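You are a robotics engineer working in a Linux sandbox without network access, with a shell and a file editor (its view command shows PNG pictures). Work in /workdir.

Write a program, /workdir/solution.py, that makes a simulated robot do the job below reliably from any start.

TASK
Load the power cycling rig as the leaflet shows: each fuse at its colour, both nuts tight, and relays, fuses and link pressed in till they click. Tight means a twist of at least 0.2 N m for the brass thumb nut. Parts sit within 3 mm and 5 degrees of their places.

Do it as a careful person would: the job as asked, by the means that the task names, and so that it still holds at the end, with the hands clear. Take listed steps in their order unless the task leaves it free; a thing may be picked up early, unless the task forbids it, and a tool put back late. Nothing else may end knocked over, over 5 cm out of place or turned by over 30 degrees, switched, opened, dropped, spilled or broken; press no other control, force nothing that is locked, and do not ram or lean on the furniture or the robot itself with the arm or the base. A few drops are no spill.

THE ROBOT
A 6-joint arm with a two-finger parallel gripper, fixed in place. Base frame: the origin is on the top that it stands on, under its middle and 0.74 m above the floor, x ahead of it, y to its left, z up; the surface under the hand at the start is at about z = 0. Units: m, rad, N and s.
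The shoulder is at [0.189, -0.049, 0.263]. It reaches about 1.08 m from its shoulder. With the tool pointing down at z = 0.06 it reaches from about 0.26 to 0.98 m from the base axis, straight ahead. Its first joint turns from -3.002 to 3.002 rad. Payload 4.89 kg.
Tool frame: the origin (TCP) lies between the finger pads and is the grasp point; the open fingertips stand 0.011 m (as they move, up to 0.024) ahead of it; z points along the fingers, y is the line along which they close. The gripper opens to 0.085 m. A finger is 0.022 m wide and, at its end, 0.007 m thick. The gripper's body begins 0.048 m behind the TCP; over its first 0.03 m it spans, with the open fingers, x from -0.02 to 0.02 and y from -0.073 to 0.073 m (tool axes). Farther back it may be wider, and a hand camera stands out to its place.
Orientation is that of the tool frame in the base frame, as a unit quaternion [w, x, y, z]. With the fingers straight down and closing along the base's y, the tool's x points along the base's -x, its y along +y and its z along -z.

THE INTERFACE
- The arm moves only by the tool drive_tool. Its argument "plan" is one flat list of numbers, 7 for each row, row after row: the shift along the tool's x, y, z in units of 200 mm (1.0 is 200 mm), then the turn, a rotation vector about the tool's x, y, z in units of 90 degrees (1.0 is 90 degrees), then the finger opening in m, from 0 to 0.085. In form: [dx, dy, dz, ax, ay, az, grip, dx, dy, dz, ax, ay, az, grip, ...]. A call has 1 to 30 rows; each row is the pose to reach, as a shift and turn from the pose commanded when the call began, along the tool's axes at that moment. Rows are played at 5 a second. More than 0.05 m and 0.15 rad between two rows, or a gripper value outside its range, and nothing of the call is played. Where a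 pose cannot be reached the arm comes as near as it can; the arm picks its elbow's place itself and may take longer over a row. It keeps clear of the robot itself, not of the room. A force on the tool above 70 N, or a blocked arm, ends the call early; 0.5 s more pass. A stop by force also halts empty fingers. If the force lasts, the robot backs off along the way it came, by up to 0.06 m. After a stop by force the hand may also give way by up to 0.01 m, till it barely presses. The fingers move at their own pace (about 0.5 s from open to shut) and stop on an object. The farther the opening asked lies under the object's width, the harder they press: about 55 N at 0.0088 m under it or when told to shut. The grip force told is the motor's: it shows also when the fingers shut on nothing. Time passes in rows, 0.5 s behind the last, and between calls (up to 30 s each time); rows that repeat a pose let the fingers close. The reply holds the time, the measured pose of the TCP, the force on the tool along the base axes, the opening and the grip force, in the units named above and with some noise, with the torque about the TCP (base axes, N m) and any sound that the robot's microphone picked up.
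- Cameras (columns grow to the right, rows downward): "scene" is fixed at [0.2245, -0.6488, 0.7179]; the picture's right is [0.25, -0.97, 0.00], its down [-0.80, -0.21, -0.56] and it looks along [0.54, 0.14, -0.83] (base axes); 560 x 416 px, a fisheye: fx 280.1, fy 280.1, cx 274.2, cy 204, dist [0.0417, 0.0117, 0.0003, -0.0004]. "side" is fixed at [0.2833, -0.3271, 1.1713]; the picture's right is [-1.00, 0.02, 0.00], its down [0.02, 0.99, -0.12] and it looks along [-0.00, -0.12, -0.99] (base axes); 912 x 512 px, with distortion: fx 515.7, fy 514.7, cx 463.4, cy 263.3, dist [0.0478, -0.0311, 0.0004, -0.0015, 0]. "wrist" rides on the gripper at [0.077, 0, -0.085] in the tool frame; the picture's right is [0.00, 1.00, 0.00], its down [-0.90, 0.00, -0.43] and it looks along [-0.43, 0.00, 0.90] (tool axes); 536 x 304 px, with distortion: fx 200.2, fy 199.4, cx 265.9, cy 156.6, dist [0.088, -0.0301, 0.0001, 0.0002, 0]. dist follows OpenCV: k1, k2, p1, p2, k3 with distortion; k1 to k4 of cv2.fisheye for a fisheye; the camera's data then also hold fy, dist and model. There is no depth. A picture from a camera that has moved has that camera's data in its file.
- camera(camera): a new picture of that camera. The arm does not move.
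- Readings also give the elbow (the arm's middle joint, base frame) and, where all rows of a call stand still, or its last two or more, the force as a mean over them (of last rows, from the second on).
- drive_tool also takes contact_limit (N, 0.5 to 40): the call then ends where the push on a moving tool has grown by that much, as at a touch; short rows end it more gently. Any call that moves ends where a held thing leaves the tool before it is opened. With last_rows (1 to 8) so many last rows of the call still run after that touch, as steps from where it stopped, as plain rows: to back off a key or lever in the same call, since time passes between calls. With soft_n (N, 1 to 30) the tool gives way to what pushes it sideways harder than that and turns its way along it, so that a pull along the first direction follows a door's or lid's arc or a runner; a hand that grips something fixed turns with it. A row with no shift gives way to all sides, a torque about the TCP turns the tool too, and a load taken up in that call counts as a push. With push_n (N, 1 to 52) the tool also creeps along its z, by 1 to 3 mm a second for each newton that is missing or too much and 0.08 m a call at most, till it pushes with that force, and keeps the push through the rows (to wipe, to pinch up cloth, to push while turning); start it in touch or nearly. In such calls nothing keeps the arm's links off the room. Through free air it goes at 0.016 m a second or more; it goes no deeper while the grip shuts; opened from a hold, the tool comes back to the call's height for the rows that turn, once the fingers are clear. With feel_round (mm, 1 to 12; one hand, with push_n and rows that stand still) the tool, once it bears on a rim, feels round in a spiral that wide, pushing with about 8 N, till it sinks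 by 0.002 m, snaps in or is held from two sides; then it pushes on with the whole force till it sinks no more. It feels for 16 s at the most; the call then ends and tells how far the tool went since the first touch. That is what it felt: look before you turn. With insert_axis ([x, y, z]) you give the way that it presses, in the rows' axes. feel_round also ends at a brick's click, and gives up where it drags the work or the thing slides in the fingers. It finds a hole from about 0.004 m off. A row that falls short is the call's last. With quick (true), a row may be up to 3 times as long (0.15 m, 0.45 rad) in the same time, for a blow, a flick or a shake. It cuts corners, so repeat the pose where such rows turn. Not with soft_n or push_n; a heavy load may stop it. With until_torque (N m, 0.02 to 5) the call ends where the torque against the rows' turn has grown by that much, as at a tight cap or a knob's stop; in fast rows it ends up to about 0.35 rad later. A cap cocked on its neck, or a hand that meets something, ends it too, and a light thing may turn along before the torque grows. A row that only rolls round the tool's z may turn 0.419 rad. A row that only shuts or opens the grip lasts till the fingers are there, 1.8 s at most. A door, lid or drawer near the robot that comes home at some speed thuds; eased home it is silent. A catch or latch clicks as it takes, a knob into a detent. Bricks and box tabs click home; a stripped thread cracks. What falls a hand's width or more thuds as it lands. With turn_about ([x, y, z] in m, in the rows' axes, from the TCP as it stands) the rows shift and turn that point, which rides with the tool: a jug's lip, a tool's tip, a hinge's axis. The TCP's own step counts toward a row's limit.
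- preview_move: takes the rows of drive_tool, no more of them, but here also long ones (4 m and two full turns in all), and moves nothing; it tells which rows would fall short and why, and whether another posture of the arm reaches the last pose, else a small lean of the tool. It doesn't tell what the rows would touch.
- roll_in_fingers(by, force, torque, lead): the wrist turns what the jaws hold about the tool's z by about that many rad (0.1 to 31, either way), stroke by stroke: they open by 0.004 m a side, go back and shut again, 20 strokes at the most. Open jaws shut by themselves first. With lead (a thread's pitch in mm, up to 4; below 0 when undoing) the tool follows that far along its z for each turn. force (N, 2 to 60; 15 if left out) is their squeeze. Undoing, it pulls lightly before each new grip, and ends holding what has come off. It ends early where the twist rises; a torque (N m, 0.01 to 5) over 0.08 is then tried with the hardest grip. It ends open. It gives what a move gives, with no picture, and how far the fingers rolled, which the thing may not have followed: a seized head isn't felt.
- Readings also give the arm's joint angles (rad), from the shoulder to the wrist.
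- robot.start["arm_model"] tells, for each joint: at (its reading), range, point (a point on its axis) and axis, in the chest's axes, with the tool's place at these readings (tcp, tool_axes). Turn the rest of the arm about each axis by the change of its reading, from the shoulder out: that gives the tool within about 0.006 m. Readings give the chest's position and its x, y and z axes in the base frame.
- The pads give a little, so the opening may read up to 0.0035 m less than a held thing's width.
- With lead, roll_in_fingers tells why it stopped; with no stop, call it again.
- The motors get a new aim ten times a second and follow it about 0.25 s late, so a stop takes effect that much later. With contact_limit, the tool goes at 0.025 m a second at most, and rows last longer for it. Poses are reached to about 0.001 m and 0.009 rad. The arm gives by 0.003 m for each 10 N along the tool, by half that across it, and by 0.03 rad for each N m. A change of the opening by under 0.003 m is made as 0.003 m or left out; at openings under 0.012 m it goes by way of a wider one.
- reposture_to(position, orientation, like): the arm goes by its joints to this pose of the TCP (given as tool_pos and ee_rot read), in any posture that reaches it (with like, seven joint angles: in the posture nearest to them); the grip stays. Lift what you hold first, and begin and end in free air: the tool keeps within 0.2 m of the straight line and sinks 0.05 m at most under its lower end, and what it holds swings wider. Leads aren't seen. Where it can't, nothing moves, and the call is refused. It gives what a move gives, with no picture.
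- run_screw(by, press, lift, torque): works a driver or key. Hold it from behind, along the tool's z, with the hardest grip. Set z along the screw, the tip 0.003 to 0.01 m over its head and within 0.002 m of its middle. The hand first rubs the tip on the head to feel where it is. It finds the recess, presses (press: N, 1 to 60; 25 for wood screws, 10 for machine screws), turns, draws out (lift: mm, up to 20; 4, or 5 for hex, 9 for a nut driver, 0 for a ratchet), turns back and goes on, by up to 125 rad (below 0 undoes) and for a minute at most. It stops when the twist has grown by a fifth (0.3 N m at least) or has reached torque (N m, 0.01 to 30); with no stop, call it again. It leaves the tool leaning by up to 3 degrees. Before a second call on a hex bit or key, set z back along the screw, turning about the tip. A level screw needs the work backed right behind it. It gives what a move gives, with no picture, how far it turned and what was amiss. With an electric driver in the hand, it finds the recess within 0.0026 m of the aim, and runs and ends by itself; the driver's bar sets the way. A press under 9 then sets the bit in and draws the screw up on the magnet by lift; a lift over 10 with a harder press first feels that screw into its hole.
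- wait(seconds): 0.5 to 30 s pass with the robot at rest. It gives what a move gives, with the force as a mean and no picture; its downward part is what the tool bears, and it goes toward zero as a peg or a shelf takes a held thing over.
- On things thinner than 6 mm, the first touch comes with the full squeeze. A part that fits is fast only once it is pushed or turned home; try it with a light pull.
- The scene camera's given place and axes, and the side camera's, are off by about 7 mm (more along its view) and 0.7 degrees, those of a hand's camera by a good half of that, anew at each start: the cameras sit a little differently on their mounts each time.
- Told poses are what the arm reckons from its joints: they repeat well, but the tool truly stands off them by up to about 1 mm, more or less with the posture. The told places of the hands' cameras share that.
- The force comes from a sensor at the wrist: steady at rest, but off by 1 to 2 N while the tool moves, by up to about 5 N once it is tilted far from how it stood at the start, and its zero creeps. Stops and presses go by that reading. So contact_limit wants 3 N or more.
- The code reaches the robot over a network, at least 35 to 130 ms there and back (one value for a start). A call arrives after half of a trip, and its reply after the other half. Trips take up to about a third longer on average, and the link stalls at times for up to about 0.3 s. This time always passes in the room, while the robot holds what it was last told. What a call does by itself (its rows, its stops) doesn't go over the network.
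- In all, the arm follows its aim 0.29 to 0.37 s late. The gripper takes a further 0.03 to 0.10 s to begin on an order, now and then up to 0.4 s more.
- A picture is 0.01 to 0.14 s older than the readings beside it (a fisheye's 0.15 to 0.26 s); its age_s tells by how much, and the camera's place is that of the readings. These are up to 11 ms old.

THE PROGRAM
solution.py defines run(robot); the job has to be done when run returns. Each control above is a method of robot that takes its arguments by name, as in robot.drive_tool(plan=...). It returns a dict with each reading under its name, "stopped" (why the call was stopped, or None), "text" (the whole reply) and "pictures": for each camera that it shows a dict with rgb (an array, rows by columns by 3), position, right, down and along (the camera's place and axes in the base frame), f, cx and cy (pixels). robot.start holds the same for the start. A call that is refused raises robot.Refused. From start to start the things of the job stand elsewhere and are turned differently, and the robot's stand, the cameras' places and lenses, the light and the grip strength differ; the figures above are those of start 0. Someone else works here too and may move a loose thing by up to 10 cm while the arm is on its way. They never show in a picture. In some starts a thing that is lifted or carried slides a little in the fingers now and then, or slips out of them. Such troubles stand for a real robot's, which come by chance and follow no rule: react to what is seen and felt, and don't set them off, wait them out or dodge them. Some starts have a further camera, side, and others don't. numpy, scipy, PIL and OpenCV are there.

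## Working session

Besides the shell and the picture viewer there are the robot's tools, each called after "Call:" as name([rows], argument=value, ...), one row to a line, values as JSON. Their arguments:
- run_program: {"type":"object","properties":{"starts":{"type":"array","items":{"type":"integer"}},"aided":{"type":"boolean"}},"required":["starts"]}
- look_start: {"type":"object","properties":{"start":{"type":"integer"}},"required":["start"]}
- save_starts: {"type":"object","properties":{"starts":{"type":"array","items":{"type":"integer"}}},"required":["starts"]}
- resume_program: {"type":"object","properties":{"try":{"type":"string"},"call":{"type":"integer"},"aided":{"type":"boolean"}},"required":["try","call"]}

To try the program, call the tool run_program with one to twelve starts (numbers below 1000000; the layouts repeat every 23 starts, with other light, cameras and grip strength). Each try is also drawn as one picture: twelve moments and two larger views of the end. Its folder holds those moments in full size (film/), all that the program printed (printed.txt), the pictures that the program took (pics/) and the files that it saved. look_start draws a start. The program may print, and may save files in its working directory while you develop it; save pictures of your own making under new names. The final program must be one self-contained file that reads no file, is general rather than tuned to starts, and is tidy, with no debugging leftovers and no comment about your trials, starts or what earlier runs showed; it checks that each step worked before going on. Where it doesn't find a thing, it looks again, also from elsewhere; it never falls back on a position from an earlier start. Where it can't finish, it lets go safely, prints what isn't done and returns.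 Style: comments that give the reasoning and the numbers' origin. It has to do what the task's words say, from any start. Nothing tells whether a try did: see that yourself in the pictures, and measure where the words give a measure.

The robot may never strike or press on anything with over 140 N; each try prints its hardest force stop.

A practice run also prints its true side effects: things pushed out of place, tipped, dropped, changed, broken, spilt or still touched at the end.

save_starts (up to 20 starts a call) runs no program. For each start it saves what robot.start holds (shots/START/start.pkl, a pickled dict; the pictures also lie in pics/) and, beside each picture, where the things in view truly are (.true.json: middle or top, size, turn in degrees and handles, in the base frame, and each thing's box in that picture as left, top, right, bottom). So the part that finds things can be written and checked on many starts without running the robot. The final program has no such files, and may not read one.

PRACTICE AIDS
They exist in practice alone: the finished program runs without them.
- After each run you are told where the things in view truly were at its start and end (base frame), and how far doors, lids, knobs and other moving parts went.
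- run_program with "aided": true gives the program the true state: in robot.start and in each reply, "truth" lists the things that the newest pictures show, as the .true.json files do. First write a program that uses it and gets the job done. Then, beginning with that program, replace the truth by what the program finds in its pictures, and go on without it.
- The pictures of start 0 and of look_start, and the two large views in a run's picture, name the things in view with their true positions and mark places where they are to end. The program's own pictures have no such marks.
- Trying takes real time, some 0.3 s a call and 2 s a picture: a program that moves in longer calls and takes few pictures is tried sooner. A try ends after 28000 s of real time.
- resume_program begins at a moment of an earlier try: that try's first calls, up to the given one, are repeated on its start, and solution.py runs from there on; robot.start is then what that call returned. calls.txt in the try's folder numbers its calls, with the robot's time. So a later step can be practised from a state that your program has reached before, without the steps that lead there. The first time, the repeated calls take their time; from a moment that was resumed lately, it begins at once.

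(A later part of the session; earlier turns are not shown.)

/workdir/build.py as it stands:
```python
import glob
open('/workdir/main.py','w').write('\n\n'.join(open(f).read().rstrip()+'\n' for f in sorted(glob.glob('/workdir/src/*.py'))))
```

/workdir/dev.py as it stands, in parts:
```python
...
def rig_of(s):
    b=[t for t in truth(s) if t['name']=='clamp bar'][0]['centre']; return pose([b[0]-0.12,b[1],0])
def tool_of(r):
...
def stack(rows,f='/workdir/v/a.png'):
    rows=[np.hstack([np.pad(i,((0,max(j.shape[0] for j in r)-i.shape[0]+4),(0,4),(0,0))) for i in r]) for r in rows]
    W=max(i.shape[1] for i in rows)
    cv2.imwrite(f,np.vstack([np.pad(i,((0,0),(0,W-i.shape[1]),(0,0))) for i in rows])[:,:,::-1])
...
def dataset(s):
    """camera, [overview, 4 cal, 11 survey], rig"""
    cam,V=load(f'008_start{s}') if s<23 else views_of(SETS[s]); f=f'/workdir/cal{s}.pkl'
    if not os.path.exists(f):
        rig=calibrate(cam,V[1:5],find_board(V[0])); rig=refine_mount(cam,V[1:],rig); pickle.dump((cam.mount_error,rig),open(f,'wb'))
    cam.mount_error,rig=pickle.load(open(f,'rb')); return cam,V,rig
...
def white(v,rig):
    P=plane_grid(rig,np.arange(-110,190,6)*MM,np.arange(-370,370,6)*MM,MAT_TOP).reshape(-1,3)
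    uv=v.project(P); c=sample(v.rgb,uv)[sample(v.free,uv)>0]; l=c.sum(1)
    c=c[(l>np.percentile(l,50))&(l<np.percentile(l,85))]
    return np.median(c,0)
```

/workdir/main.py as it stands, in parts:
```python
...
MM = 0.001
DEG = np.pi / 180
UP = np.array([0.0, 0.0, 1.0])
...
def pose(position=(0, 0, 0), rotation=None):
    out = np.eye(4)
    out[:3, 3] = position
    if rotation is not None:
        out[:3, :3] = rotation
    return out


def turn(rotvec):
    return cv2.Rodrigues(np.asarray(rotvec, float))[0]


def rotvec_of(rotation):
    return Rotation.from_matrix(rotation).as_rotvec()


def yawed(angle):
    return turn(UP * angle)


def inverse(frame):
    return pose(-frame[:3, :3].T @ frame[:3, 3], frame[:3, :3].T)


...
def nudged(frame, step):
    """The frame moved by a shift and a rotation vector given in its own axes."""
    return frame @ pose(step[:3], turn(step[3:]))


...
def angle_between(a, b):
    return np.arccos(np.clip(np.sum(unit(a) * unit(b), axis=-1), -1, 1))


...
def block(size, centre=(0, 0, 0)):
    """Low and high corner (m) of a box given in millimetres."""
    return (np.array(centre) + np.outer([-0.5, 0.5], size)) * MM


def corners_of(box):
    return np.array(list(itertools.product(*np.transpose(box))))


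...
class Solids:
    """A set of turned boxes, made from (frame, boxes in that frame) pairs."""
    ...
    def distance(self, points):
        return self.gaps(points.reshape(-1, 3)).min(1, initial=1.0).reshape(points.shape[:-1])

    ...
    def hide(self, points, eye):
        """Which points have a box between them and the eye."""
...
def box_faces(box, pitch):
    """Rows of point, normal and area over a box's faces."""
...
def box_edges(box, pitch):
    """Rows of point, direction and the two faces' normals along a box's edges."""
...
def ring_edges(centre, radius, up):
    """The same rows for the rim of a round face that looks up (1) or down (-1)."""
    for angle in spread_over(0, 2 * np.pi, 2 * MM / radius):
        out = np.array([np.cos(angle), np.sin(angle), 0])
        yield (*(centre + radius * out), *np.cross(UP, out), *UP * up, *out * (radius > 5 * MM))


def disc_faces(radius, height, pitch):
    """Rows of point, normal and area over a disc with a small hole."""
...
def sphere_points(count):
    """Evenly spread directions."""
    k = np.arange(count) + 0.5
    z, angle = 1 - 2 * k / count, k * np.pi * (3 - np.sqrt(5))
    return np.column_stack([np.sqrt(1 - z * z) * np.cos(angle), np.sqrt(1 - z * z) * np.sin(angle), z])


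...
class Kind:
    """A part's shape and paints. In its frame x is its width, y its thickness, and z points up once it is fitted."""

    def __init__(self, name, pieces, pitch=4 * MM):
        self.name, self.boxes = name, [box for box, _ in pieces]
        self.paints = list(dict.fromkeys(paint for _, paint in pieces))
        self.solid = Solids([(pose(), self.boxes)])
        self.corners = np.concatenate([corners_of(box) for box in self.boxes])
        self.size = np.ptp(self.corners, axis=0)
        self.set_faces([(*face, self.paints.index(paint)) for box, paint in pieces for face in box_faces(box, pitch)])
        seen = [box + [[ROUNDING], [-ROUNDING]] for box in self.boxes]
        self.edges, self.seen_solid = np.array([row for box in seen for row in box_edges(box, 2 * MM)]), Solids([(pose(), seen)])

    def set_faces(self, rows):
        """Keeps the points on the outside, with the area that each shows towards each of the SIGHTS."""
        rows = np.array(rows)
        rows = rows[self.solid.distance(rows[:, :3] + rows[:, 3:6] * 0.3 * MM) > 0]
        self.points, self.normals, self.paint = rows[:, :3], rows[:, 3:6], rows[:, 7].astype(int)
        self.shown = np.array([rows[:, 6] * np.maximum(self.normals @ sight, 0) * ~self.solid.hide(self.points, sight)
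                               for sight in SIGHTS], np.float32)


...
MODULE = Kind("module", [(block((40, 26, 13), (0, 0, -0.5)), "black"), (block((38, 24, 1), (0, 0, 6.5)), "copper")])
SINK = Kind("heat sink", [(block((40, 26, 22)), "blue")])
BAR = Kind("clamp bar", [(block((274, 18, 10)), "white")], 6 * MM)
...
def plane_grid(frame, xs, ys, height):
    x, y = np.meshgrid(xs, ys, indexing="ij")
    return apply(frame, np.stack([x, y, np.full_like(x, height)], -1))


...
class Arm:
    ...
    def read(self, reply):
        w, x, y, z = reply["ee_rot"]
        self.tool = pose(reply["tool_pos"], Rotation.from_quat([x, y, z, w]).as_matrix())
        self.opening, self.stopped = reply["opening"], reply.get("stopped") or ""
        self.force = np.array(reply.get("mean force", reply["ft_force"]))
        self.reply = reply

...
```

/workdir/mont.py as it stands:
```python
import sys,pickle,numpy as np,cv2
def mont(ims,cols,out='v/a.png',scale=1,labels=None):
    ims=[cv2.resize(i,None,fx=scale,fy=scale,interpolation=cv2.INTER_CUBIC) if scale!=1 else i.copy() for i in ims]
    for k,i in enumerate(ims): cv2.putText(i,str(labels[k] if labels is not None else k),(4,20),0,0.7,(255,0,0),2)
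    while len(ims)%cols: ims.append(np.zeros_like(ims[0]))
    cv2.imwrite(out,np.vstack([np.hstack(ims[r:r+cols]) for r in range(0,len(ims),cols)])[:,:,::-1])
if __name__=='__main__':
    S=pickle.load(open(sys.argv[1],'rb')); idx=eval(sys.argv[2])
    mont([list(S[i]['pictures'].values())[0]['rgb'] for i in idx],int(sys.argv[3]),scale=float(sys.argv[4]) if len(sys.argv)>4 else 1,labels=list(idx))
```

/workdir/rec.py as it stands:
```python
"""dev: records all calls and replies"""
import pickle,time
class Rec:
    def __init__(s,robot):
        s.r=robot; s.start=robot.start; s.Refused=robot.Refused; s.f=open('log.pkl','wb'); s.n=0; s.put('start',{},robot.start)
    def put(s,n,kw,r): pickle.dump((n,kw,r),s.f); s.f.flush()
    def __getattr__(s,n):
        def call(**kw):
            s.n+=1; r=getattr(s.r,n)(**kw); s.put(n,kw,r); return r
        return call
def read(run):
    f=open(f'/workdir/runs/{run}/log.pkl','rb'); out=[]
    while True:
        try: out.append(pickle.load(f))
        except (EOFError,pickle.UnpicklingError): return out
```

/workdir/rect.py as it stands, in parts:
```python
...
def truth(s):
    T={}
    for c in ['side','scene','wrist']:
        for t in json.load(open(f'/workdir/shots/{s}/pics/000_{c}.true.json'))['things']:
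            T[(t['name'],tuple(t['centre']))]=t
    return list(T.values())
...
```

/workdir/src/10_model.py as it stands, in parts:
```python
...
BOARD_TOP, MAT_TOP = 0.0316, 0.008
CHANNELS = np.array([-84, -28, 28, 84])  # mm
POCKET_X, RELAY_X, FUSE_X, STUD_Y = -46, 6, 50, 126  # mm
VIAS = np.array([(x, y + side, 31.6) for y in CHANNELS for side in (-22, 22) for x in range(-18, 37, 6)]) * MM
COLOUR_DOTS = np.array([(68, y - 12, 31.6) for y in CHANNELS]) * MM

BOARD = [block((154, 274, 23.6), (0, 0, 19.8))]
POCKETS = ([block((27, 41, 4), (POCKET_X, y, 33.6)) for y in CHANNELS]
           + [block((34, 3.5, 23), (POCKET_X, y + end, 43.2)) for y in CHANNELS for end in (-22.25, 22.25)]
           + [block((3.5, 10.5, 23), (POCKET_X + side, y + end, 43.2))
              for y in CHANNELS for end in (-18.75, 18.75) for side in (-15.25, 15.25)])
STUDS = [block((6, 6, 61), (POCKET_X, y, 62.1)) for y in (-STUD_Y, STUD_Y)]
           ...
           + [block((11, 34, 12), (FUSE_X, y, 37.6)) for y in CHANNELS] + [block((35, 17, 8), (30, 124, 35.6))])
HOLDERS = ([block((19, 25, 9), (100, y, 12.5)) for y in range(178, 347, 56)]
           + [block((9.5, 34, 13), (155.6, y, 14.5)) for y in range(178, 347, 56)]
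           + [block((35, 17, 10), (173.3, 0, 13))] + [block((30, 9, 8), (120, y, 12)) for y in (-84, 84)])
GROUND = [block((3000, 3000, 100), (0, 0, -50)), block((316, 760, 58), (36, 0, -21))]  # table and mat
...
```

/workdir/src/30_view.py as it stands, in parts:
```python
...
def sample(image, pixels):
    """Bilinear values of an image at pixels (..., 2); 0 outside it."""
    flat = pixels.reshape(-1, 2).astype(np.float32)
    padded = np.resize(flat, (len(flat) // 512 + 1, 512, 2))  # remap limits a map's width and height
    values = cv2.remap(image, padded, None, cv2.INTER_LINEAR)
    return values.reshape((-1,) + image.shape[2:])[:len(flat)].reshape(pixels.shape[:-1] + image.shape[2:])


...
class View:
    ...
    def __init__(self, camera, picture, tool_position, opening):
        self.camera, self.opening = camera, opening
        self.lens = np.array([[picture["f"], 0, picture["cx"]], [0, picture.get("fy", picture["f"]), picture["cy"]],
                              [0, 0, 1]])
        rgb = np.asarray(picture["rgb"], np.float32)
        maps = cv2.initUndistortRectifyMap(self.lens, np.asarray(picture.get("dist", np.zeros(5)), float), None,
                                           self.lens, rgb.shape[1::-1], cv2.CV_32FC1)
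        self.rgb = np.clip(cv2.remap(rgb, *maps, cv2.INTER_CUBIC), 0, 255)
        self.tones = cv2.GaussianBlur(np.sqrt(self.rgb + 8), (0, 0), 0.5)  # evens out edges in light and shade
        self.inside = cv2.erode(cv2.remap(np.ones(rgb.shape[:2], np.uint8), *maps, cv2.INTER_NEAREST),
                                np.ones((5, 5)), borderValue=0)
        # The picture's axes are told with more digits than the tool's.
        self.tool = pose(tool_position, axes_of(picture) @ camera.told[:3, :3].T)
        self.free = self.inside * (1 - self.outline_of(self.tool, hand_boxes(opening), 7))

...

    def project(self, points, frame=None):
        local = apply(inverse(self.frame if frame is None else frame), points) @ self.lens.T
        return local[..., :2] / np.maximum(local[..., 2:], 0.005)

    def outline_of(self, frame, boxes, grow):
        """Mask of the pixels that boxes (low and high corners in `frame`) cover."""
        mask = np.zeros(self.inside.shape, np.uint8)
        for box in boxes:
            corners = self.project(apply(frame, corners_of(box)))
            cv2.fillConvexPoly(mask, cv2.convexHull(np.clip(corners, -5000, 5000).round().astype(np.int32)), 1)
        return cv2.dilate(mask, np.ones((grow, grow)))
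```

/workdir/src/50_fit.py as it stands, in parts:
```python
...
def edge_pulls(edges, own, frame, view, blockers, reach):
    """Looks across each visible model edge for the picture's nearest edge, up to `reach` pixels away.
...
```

View /workdir/v/a.png

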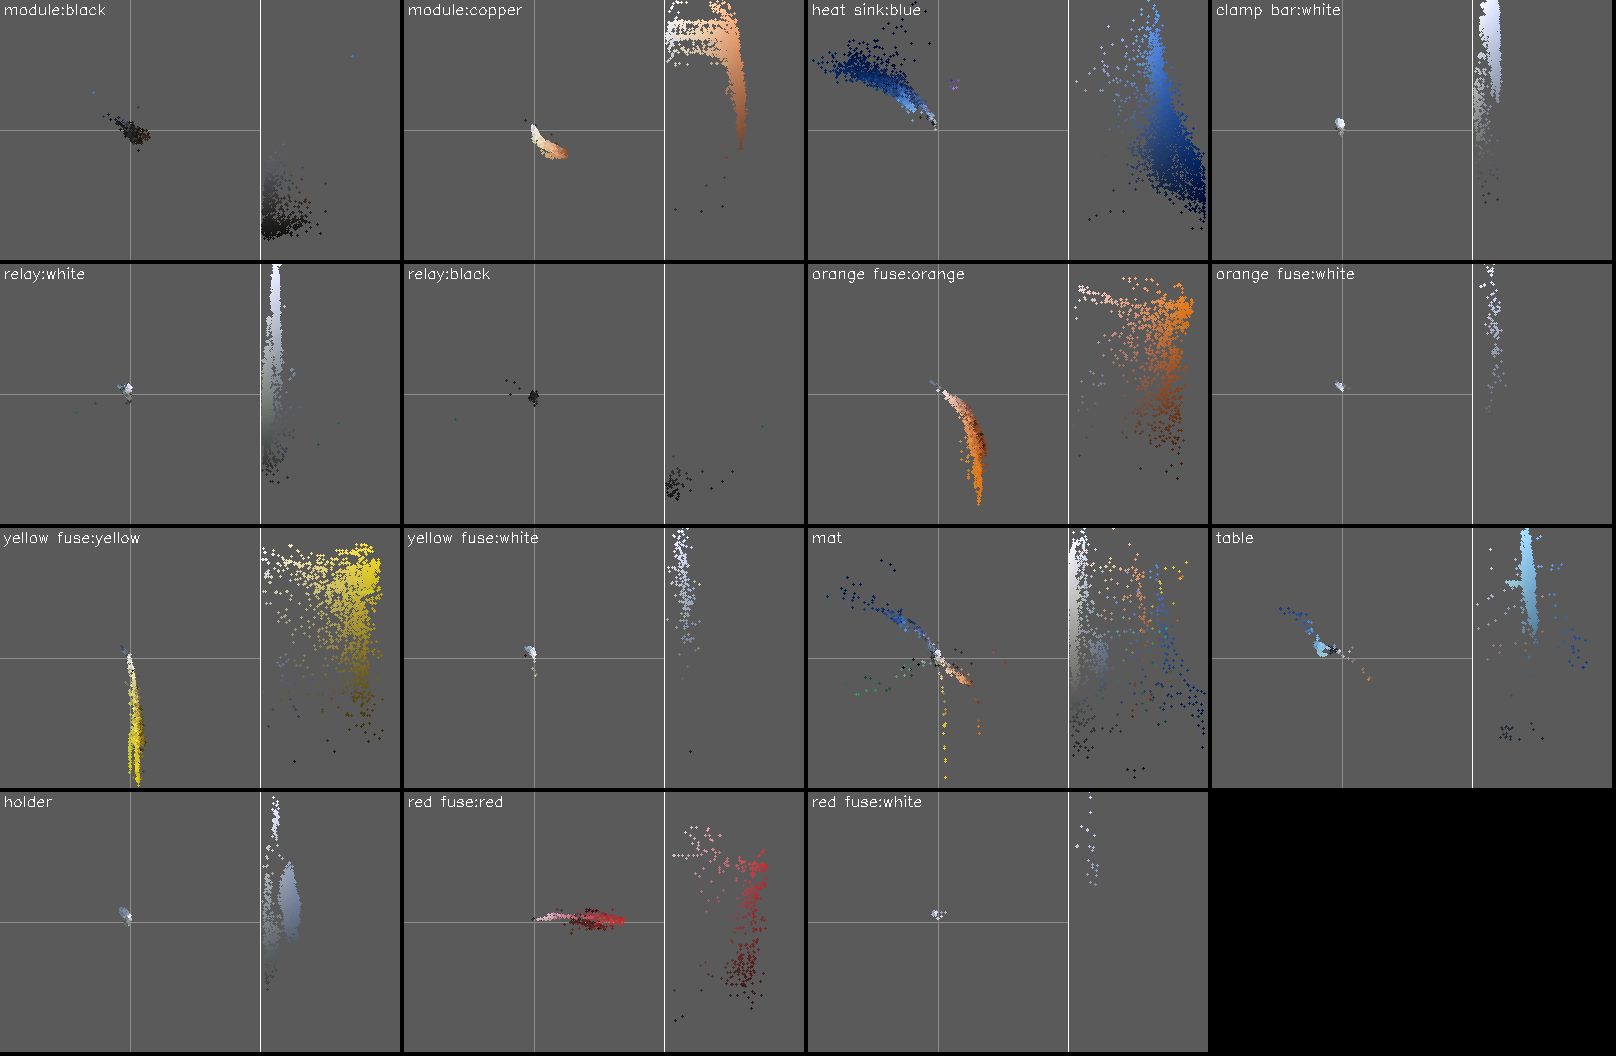

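```bash
cd /workdir
cat > src/15_parts.py <<'E'
# ---------------------------------------------------------------- the loose parts

def sphere_points(count):
    """Evenly spread directions."""
    k = np.arange(count) + 0.5
    z, angle = 1 - 2 * k / count, k * np.pi * (3 - np.sqrt(5))
    return np.column_stack([np.sqrt(1 - z * z) * np.cos(angle), np.sqrt(1 - z * z) * np.sin(angle), z])


SIGHTS = sphere_points(600)
ROUNDING = 0.3 * MM  # edges are rounded, so they show this far inside the boxes


class Kind:
    """A part's shape and paints. In its frame x is its width, y its thickness, and z points up once it is fitted."""

    def __init__(self, name, pieces, homes=(), pitch=3 * MM):
        """`homes` are its places in the mat's holders (mm)."""
        self.name, self.boxes = name, [box for box, _ in pieces]
        self.paints = list(dict.fromkeys(paint for _, paint in pieces))
        self.homes = [pose(np.array(home[:3]) * MM, yawed(home[3] * DEG)) for home in homes]
        self.corners = np.concatenate([corners_of(box) for box in self.boxes])
        self.size = np.ptp(self.corners, axis=0)
        faces, self.edges, self.core = self.surface(pieces, pitch)
        # The points on the outside, with the area that each shows towards each of the SIGHTS.
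        faces = faces[self.core.distance(faces[:, :3] + faces[:, 3:6] * 0.1 * MM) > 2 * ROUNDING - 0.25 * MM]
        self.points, self.paint = faces[:, :3], faces[:, 7].astype(int)
        self.shown = np.array([faces[:, 6] * np.maximum(faces[:, 3:6] @ sight, 0) * ~self.core.hide(self.points, sight)
                               for sight in SIGHTS], np.float32)

    def surface(self, pieces, pitch):
        """Rows over its faces (with their paint), rows along its edges, and the solid that hides them."""
        seen = [box + [[ROUNDING], [-ROUNDING]] for box in self.boxes]
        return (np.array([(*face, self.paints.index(paint)) for box, paint in pieces for face in box_faces(box, pitch)]),
                np.array([edge for box in seen for edge in box_edges(box, 2 * MM)]), Solids([(pose(), seen)]))


class Disc(Kind):
    """A round part with a hole; its one box encloses it."""

    def surface(self, pieces, pitch):
        radius, _, half = self.size / 2
        rims = [edge for side in (-1, 1) for ring in (radius - ROUNDING, 3.5 * MM)
                for edge in ring_edges(UP * side * (half - ROUNDING), ring, side)]
        return np.array([(*face, 0) for face in disc_faces(radius, 2 * half, pitch)]), np.array(rims), Solids()


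def fuse_kind(colour):
    return Kind(colour + " fuse", [(block((29, 9, 21), (0, 0, 5.5)), colour)]
                + [(block((8, 1.4, 11), (x, 0, -10.5)), "white") for x in (-8, 8)],
                [(155.6, y, 26, 90) for y in HOLDER_YS])


MODULE = Kind("module", [(block((38, 24, 1), (0, 0, 6.5)), "orange"), (block((40, 26, 13), (0, 0, -0.5)), "black")],
              pitch=4 * MM)
SINK = Kind("heat sink", [(block((40, 26, 22)), "blue")], pitch=4 * MM)
BAR = Kind("clamp bar", [(block((274, 18, 10)), "white")], [(119.3, 0, 21, 90)], 6 * MM)
NUT = Disc("nut", [(block((26, 26, 11)), "yellow")])
RELAY = Kind("relay", [(block((23, 16, 25), (0, 0, 3.5)), "white"), (block((14, 8, 7), (0, 0, -12.5)), "black")],
             [(100, y, 26, 90) for y in HOLDER_YS])
LINK = Kind("link", [(block((34, 16, 20), (0, 0, 4)), "purple"), (block((25, 8, 8), (0, 0, -10)), "black")],
            [(173.3, 0, 24, 0)])
FUSES = {colour: fuse_kind(colour) for colour in ("orange", "yellow", "red", "green")}
KIT = [MODULE] * 4 + [SINK] * 4 + [BAR] + [NUT] * 2 + [RELAY] * 4 + list(FUSES.values()) + [LINK]


class Part:
    def __init__(self, kind, frame):
        self.kind, self.frame = kind, frame
E
python3 - <<'E'
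p='/workdir/src/10_model.py'; s=open(p).read()
s=s.replace("POCKET_X, RELAY_X, FUSE_X, STUD_Y = -46, 6, 50, 126  # mm\n","POCKET_X, RELAY_X, FUSE_X, STUD_Y = -46, 6, 50, 126  # mm\nHOLDER_YS = (178, 234, 290, 346)  # mm\n").replace("for y in range(178, 347, 56)","for y in HOLDER_YS")
open(p,'w').write(s)
E
cat > src/45_paint.py <<'E'
# ---------------------------------------------------------------- telling paints apart

# Hue (middle and half width, degrees), then ranges of saturation and brightness, with the mat taken as white.
# Measured on the parts. Copper is "orange" and brass "yellow"; against the cream mat, white looks faintly blue.
PAINTS = {"orange": (22, 12, 0.20, 2, 0.3, 9), "yellow": (49, 13, 0.25, 2, 0.3, 9), "red": (357, 12, 0.22, 2, 0.2, 9),
          "green": (137, 22, 0.25, 2, 0.2, 9), "purple": (272, 20, 0.22, 2, 0.2, 9), "blue": (220, 10, 0.48, 2, 0.15, 9),
          "white": (225, 35, 0.05, 0.19, 0.4, 9), "black": (0, 999, -1, 0.45, -1, 0.37),
          "mat": (0, 999, -1, 0.05, 0.5, 9), "table": (203, 8, 0.28, 0.50, 0.45, 9)}


def mat_colour(views, mat):
    """The mat's colour in the pictures: the middle of its lighter half, beside the board."""
    points = plane_grid(mat, np.arange(-110, 190, 6) * MM, np.r_[-370:-170:6, 170:370:6] * MM, MAT_TOP).reshape(-1, 3)
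    colours = np.concatenate([sample(view.rgb, view.project(points))[sample(view.free, view.project(points)) > 0]
                              for view in views])
    return np.median(colours[colours.sum(1) > np.median(colours.sum(1))], 0)


def paint_shares(rgb, white):
    """For each paint, how surely (0 to 1) each pixel has it."""
    hue, saturation, brightness = np.moveaxis(cv2.cvtColor((rgb / white).astype(np.float32), cv2.COLOR_RGB2HSV), -1, 0)

    def within(values, low, high, soft):
        return np.clip(np.minimum(values - low, high - values) / soft + 0.5, 0, 1)
    return {name: within((hue - middle + 180) % 360 - 180, -half, half, 6)
            * within(saturation, pale, deep, 0.04 + 0.3 * max(pale, 0)) * within(brightness, dark, light, 0.15)
            for name, (middle, half, pale, deep, dark, light) in PAINTS.items()}


def paint_maps(view, mat, rig):
    """For each paint, what each pixel says for a part's face of that paint showing there: from 1 down to -1.

    Bare mat or table speaks against it. Anything else hardly does, as it may stand in front."""
    shares = paint_shares(cv2.GaussianBlur(view.rgb, (0, 0), 0.7), view.camera.white)
    holders, board = view.outline_of(mat, HOLDERS, 3), view.outline_of(rig, BOARD + POCKETS + STUDS, 3)
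    dull = view.rgb[..., 2] < view.camera.white[2]
    # The holders and the rig have paints of their own that would pass for a part's.
    shares["white"] *= 1 - np.maximum(holders * dull, board)
    shares["black"] *= 1 - np.maximum(holders, board)
    for paint in ("green", "yellow"):
        shares[paint] *= 1 - board
    bare = np.maximum(shares["mat"], shares["table"])
    return {paint: cv2.GaussianBlur(1.2 * shares[paint] - 0.2 - 0.8 * bare, (0, 0), 1.0) * view.free for paint in PAINTS}
E
cat >> src/50_fit.py <<'E'


def fit_edges(kind, frame, views, blockers, spread=(4 * MM,) * 3 + (0.3,) * 3, reaches=(3, 2, 2, 1.5, 1.5)):
    """Moves a part's pose onto the edges in the views. Also returns the share of its edges that then have one.

    `spread` is how far it may be off along and about its own axes."""
    start, firmness = frame, np.diag(1 / np.square(spread))
    for reach in reaches:
        off, sure, moves = (np.concatenate(column) for column in
                            zip(*[edge_pulls(kind.edges, kind.core, frame, view, blockers, reach) for view in views]))
        # Neighbouring points on an edge err together, so each counts as good to a pixel only.
        weights = sure / (1 + (off / (0.35 * reach)) ** 2) ** 2
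        moved = inverse(start) @ frame
        frame = nudged(frame, np.linalg.solve(moves.T @ (moves * weights[:, None]) + firmness, moves.T @ (weights * off)
                                              - firmness @ np.r_[moved[:3, 3], rotvec_of(moved[:3, :3])]))
    return frame, np.sum(sure * np.exp(-(off / 0.7) ** 2)) / max(len(off), 20)


def paint_scores(kind, frames, views):
    """For each pose, the area (m2) that shows the kind's paints less that which doesn't, and the area in view."""
    points = np.c_[kind.points, np.ones(len(kind.points))].T.astype(np.float32)
    sums = np.zeros((len(frames), 2))
    for view in views:
        in_camera = inverse(view.frame) @ frames
        eyes = -np.einsum("nji,nj->ni", in_camera[:, :3, :3], in_camera[:, :3, 3])
        x, y, depth = np.moveaxis((view.lens @ in_camera[:, :3]).astype(np.float32) @ points, 1, 0)
        height, depth = len(view.free), np.maximum(depth, 0.005)
        rows = np.clip(y / depth, 0, height - 1) + (height * kind.paint).astype(np.float32)
        values = cv2.remap(view.stacked(kind.paints), x / depth, rows, cv2.INTER_LINEAR)
        sums += np.einsum("ns,nsc->nc", kind.shown[(eyes @ SIGHTS.T).argmax(1)], values)
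    return sums.T / len(views)


# The six ways to lie on a face, as the part's axes.
LYING = [turn(np.array(rotvec) * 90 * DEG) for rotvec in
         ((0, 0, 0), (1, 0, 0), (0, 1, 0), (2, 0, 0), (-1, 0, 0), (0, -1, 0))]


def search_pose(kind, spot, views, ground, random):
    """Likely poses, best first, of a part near a spot on the ground: the best of many guesses, bred by their paint."""
    def worth(frames):
        corners = np.einsum("nij,cj->nci", frames[:, :3, :3], kind.corners) + frames[:, None, :3, 3]
        lowest = ground.distance(corners).min(1)
        # Sinking into the ground costs much; hovering costs little, since it may lie on something.
        return paint_scores(kind, frames, views)[0] + 0.1 * np.minimum(lowest + 0.7 * MM, 0) - 0.003 * np.abs(lowest)

    chains = []
    for lying in LYING[:3 if kind is BAR else 6]:
        height = -(kind.corners @ lying.T)[:, 2].min()
        frames = np.array([pose(spot + [*random.normal(0, 4 * MM, 2), height], yawed(yaw) @ lying)
                           for yaw in np.arange(0, 360, 3) * DEG])
        chains += [frames[part][worth(frames[part]).argmax()] for part in np.split(np.arange(120), 4)]
    chains = np.array(chains)
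    for size in np.geomspace(1, 0.08, 28):
        steps = random.normal(0, size, (len(chains), 14, 6)) * np.repeat([3 * MM, 4 * MM / kind.size.max() * 2], 3)
        steps[:, 0] = 0
        steps[:, :6, 2:5] = 0  # most parts lie flat, so many steps stay level
        broods = np.repeat(chains[:, None], 14, 1).reshape(-1, 4, 4)
        broods[:, :3, :3] = Rotation.from_rotvec(steps[..., 3:].reshape(-1, 3)).as_matrix() @ broods[:, :3, :3]
        broods[:, :3, 3] += steps[..., :3].reshape(-1, 3)
        values = worth(broods).reshape(len(chains), 14)
        order = np.argsort(-values.max(1))[:max(5, len(chains) - 2)]
        chains = broods.reshape(-1, 14, 4, 4)[order, values.argmax(1)[order]]
    return list(chains)


def spots_of(paint, views, mat, ground, count):
    """The places on the ground, at most `count`, above which the views agree on most of a paint."""
    cell = 0.004
    points = plane_grid(mat, np.arange(-0.24, 0.28, cell), np.arange(-0.52, 0.52, cell), 0.1)
    points[..., 2] = 0
    for top in (MAT_TOP, BOARD_TOP):
        points[ground.distance(points * [1, 1, 0] + UP * (top - MM)) < 0, 2] = top
    sums = sum(sample(view.stacked([paint]), view.project(points + UP * 0.01)) for view in views)
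    share = cv2.GaussianBlur(sums[..., 0] / (sums[..., 1] + 1), (0, 0), 1.3)
    peaks = (share == cv2.dilate(share, np.ones((7, 7)))) & (share > -0.1) & (sums[..., 1] > 1.5)
    return points[peaks][np.argsort(-share[peaks])[:count]]


def views_of_spot(views, spot, count=6):
    """The nearest views that show a spot."""
    ring = spot + 0.012 * SIGHTS[::40]
    showing = [view for view in views if sample(view.free, view.project(ring)).mean() > 0.6]
    return sorted(showing, key=lambda view: np.linalg.norm(view.frame[:3, 3] - spot))[:count]
E
python3 - <<'E'
p='/workdir/src/30_view.py'; s=open(p).read()
s=s.replace('''    def project(self''','''    def stacked(self, paints):
        """The maps of some paints, one under the other, with the free pixels as a second channel."""
        key = tuple(paints)
        if key not in self.stacks:
            self.stacks[key] = np.vstack([np.dstack([self.maps[paint], self.free]) for paint in paints]).astype(np.float32)
        return self.stacks[key]

    def project(self''')
s=s.replace("        self.camera, self.opening = camera, opening\n","        self.camera, self.opening, self.maps, self.stacks = camera, opening, {}, {}\n")
open(p,'w').write(s)
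E
python3 build.py; cat > t13.py <<'E'
from dev import *
from geo import tpose,overlay
KN={'test module':MODULE,'heat sink':SINK,'clamp bar':BAR,'plug-in relay':RELAY,**{c+' fuse':k for c,k in FUSES.items()}}
s=int(sys.argv[1])
cam,V,rig=dataset(s); V=V[5:]; cam.white=mat_colour(V,rig)
t=time.time()
for v in V: v.maps=paint_maps(v,rig,rig)
print('maps',time.time()-t)
ground=Solids([(rig,GROUND+BOARD)]); random=np.random.default_rng(0); blockers=Solids([(rig,HOLDERS+BOARD)])
T=truth(s%23)
for kind in dict.fromkeys(KIT):
    t=time.time()
    for spot in spots_of(kind.paints[0],V,rig,ground,KIT.count(kind)+5):
        vs=views_of_spot(V,spot+UP*0.01)
        if len(vs)<2: continue
        C=search_pose(kind,spot,vs,ground,random); out=[]
        for f in C[:3]:
            g,q=fit_edges(kind,f,vs,blockers); sc,ar=paint_scores(kind,g[None],vs)[:,0]
            out.append('%4.0f %.2f e%.2f'%(sc*1e6,sc/ar,q))
            if f is C[0]: g0=g
        d=[np.linalg.norm(np.array(x['centre'])-g0[:3,3]) for x in T]; k=int(np.argmin(d))
        print('%-11s'%kind.name,len(vs),' | '.join(out),T[k]['name'] if d[k]<0.02 else '','%.1f'%(d[k]*1000),'tilt %.0f %d'%(angle_between(g0[:3,2],UP)/DEG,T[k]['tilt']))
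    print('   t',round(time.time()-t,1))
E
python3 t13.py 23
```

```text
maps 0.47649621963500977
module      6  930 0.86 e0.61 |  930 0.86 e0.62 |  918 0.86 e0.62 test module 0.4 tilt 1 0
module      6  800 0.80 e0.64 |  794 0.80 e0.63 |  802 0.81 e0.64 test module 1.6 tilt 12 14
module      5  320 0.31 e0.25 |  297 0.29 e0.26 |  288 0.28 e0.27 orange fuse 6.5 tilt 4 90
module      5  457 0.43 e0.65 |  457 0.43 e0.65 |  449 0.42 e0.65 test module 0.6 tilt 1 0
module      3  252 0.28 e0.60 |  275 0.30 e0.60 |  268 0.30 e0.60 test module 0.1 tilt 3 0
module      4  -64 -0.19 e0.16 |  -64 -0.19 e0.18 |  -67 -0.20 e0.31  102.0 tilt 74 0
   t 1.4
heat sink   5  877 0.67 e0.27 |  827 0.63 e0.24 |  821 0.63 e0.26 heat sink 7.6 tilt 174 16
heat sink   5 1016 0.85 e0.62 | 1030 0.84 e0.62 | 1019 0.83 e0.58 heat sink 1.0 tilt 24 22
heat sink   5  831 0.75 e0.38 |  845 0.76 e0.36 |  857 0.73 e0.58 heat sink 1.9 tilt 87 0
heat sink   4  810 0.76 e0.41 |  797 0.76 e0.40 |  824 0.77 e0.42 heat sink 1.5 tilt 88 0
   t 0.8
clamp bar   4  140 0.17 e0.16 |  170 0.20 e0.15 |   85 0.09 e0.11  129.3 tilt 89 90
clamp bar   3   76 0.07 e0.15 |   32 0.02 e0.16 |   -0 -0.00 e0.15  129.8 tilt 94 90
clamp bar   6  793 0.22 e0.37 |  507 0.13 e0.34 |  456 0.12 e0.34  69.5 tilt 92 0
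clamp bar   6  662 0.18 e0.29 |  440 0.13 e0.28 |  481 0.14 e0.29  78.1 tilt 91 0
clamp bar   6 1933 0.52 e0.41 | 1810 0.39 e0.65 | 1864 0.49 e0.40  26.1 tilt 89 0
clamp bar   2  -31 -0.04 e0.08 |  -54 -0.05 e0.08 |  -97 -0.12 e0.08  128.8 tilt 89 90
   t 1.7
nut         6  511 0.90 e0.64 |  510 0.90 e0.63 |  515 0.90 e0.63  73.1 tilt 1 0
nut         5  416 0.77 e0.27 |  417 0.72 e0.28 |  414 0.72 e0.27 yellow fuse 7.1 tilt 21 90
nut         6  438 0.78 e0.66 |  434 0.78 e0.65 |  442 0.79 e0.67  91.1 tilt 179 0
   t 0.6
relay       4  452 0.58 e0.69 |  452 0.58 e0.69 |  453 0.58 e0.69 plug-in relay 0.6 tilt 89 90
relay       3  398 0.52 e0.62 |  379 0.49 e0.66 |  377 0.50 e0.65 plug-in relay 0.4 tilt 91 90
relay       6  292 0.43 e0.27 |  273 0.38 e0.17 |  271 0.39 e0.21  88.6 tilt 72 90
relay       6  253 0.38 e0.26 |  247 0.37 e0.29 |  229 0.33 e0.18  86.3 tilt 92 0
relay       6  261 0.39 e0.24 |  245 0.35 e0.13 |  238 0.34 e0.30  31.2 tilt 62 0
relay       2  381 0.57 e0.55 |  356 0.52 e0.55 |  378 0.57 e0.56 plug-in relay 4.4 tilt 93 90
relay       2  274 0.43 e0.27 |  289 0.43 e0.32 |  308 0.46 e0.30 plug-in relay 5.5 tilt 90 90
relay       6  229 0.33 e0.25 |  234 0.35 e0.24 |  224 0.32 e0.30  47.8 tilt 80 0
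relay       4  -94 -0.14 e0.25 | -100 -0.15 e0.24 |  -88 -0.13 e0.27 red fuse 8.9 tilt 69 102
   t 2.0
orange fuse 6  569 0.74 e0.26 |  560 0.73 e0.24 |  553 0.77 e0.19 test module 3.6 tilt 61 0
orange fuse 6  485 0.76 e0.20 |  502 0.75 e0.20 |  503 0.75 e0.20 test module 5.1 tilt 53 14
orange fuse 5  602 0.76 e0.73 |  602 0.76 e0.73 |  590 0.75 e0.74 orange fuse 1.0 tilt 89 90
orange fuse 5  247 0.33 e0.22 |  239 0.30 e0.25 |  232 0.31 e0.21 test module 4.7 tilt 72 0
orange fuse 3  190 0.48 e0.10 |  189 0.48 e0.10 |  167 0.44 e0.07 test module 8.1 tilt 90 0
orange fuse 4  -18 -0.06 e0.25 |  -20 -0.06 e0.25 |  -21 -0.06 e0.22  103.3 tilt 166 0
   t 1.4
yellow fuse 6  348 0.48 e0.17 |  345 0.46 e0.22 |  346 0.46 e0.21  69.9 tilt 87 0
yellow fuse 5  545 0.69 e0.70 |  548 0.69 e0.67 |  455 0.58 e0.57 yellow fuse 1.0 tilt 91 90
yellow fuse 6  301 0.42 e0.22 |  300 0.41 e0.19 |  304 0.41 e0.25  95.6 tilt 78 0
   t 0.8
red fuse    4  372 0.56 e0.41 |  355 0.50 e0.48 |  361 0.50 e0.53 red fuse 10.7 tilt 72 102
red fuse    3  -29 -0.10 e0.19 |  -37 -0.11 e0.17 |  -39 -0.12 e0.14  68.6 tilt 149 0
   t 0.4
green fuse  6  434 0.73 e0.54 |  427 0.76 e0.62 |  423 0.72 e0.54  73.1 tilt 53 90
   t 0.3
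link        6  669 0.79 e0.64 |  669 0.80 e0.64 |  669 0.80 e0.65  53.8 tilt 1 0
   t 0.3
```

```bash
cd /workdir; cat > t14.py <<'E'
from dev import *
from geo import tpose
cam,V,rig=dataset(23); V=V[5:]; cam.white=mat_colour(V,rig); T=truth(0); rows=[]
for t in [t for t in T if t['name'] in('test module','red fuse') or (t['name']=='heat sink' and t['tilt']==16)]:
    c=np.array(t['centre']); row=[]
    for v in views_of_spot(V,c):
        im=cv2.getRectSubPix(v.rgb.astype(np.uint8),(64,56),tuple(map(float,v.project(c))))
        row.append(cv2.resize(im,None,fx=4,fy=4,interpolation=cv2.INTER_CUBIC))
        if t['name']=='test module':
            p=sample(v.rgb,v.project(c+UP*0.007)[None]); print(p.round(),cv2.cvtColor((p/cam.white).astype(np.float32)[None],cv2.COLOR_RGB2HSV).round(2)[0],end='')
    print(); rows.append(row)
stack(rows)
E
python3 t14.py
```

```text
[[235. 236. 221.]] [[61.66  0.01  1.09]][[221. 158. 109.]] [[24.03  0.48  1.03]]
[[226. 160. 107.]] [[24.82  0.5   1.05]][[195. 130.  86.]] [[22.43  0.54  0.91]][[187. 126.  87.]] [[21.47  0.51  0.87]][[172. 110.  73.]] [[20.69  0.55  0.8 ]][[219. 169. 121.]] [[27.1   0.42  1.02]][[197. 135.  91.]] [[22.73  0.51  0.92]]
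[[132.  84.  57.]] [[19.8   0.55  0.62]][[227. 174. 127.]] [[25.58  0.41  1.06]][[211. 143.  99.]] [[21.44  0.5   0.98]][[138.  90.  63.]] [[19.45  0.52  0.64]][[197. 139.  99.]] [[22.23  0.47  0.92]][[140.  92.  66.]] [[18.35  0.5   0.65]]

[[255. 255. 255.]] [[243.87   0.05   1.25]][[166. 109.  73.]] [[21.25  0.54  0.77]][[232. 214. 178.]] [[35.18  0.19  1.08]][[194. 130.  89.]] [[21.7   0.52  0.9 ]][[189. 132.  92.]] [[22.51  0.49  0.88]]
```

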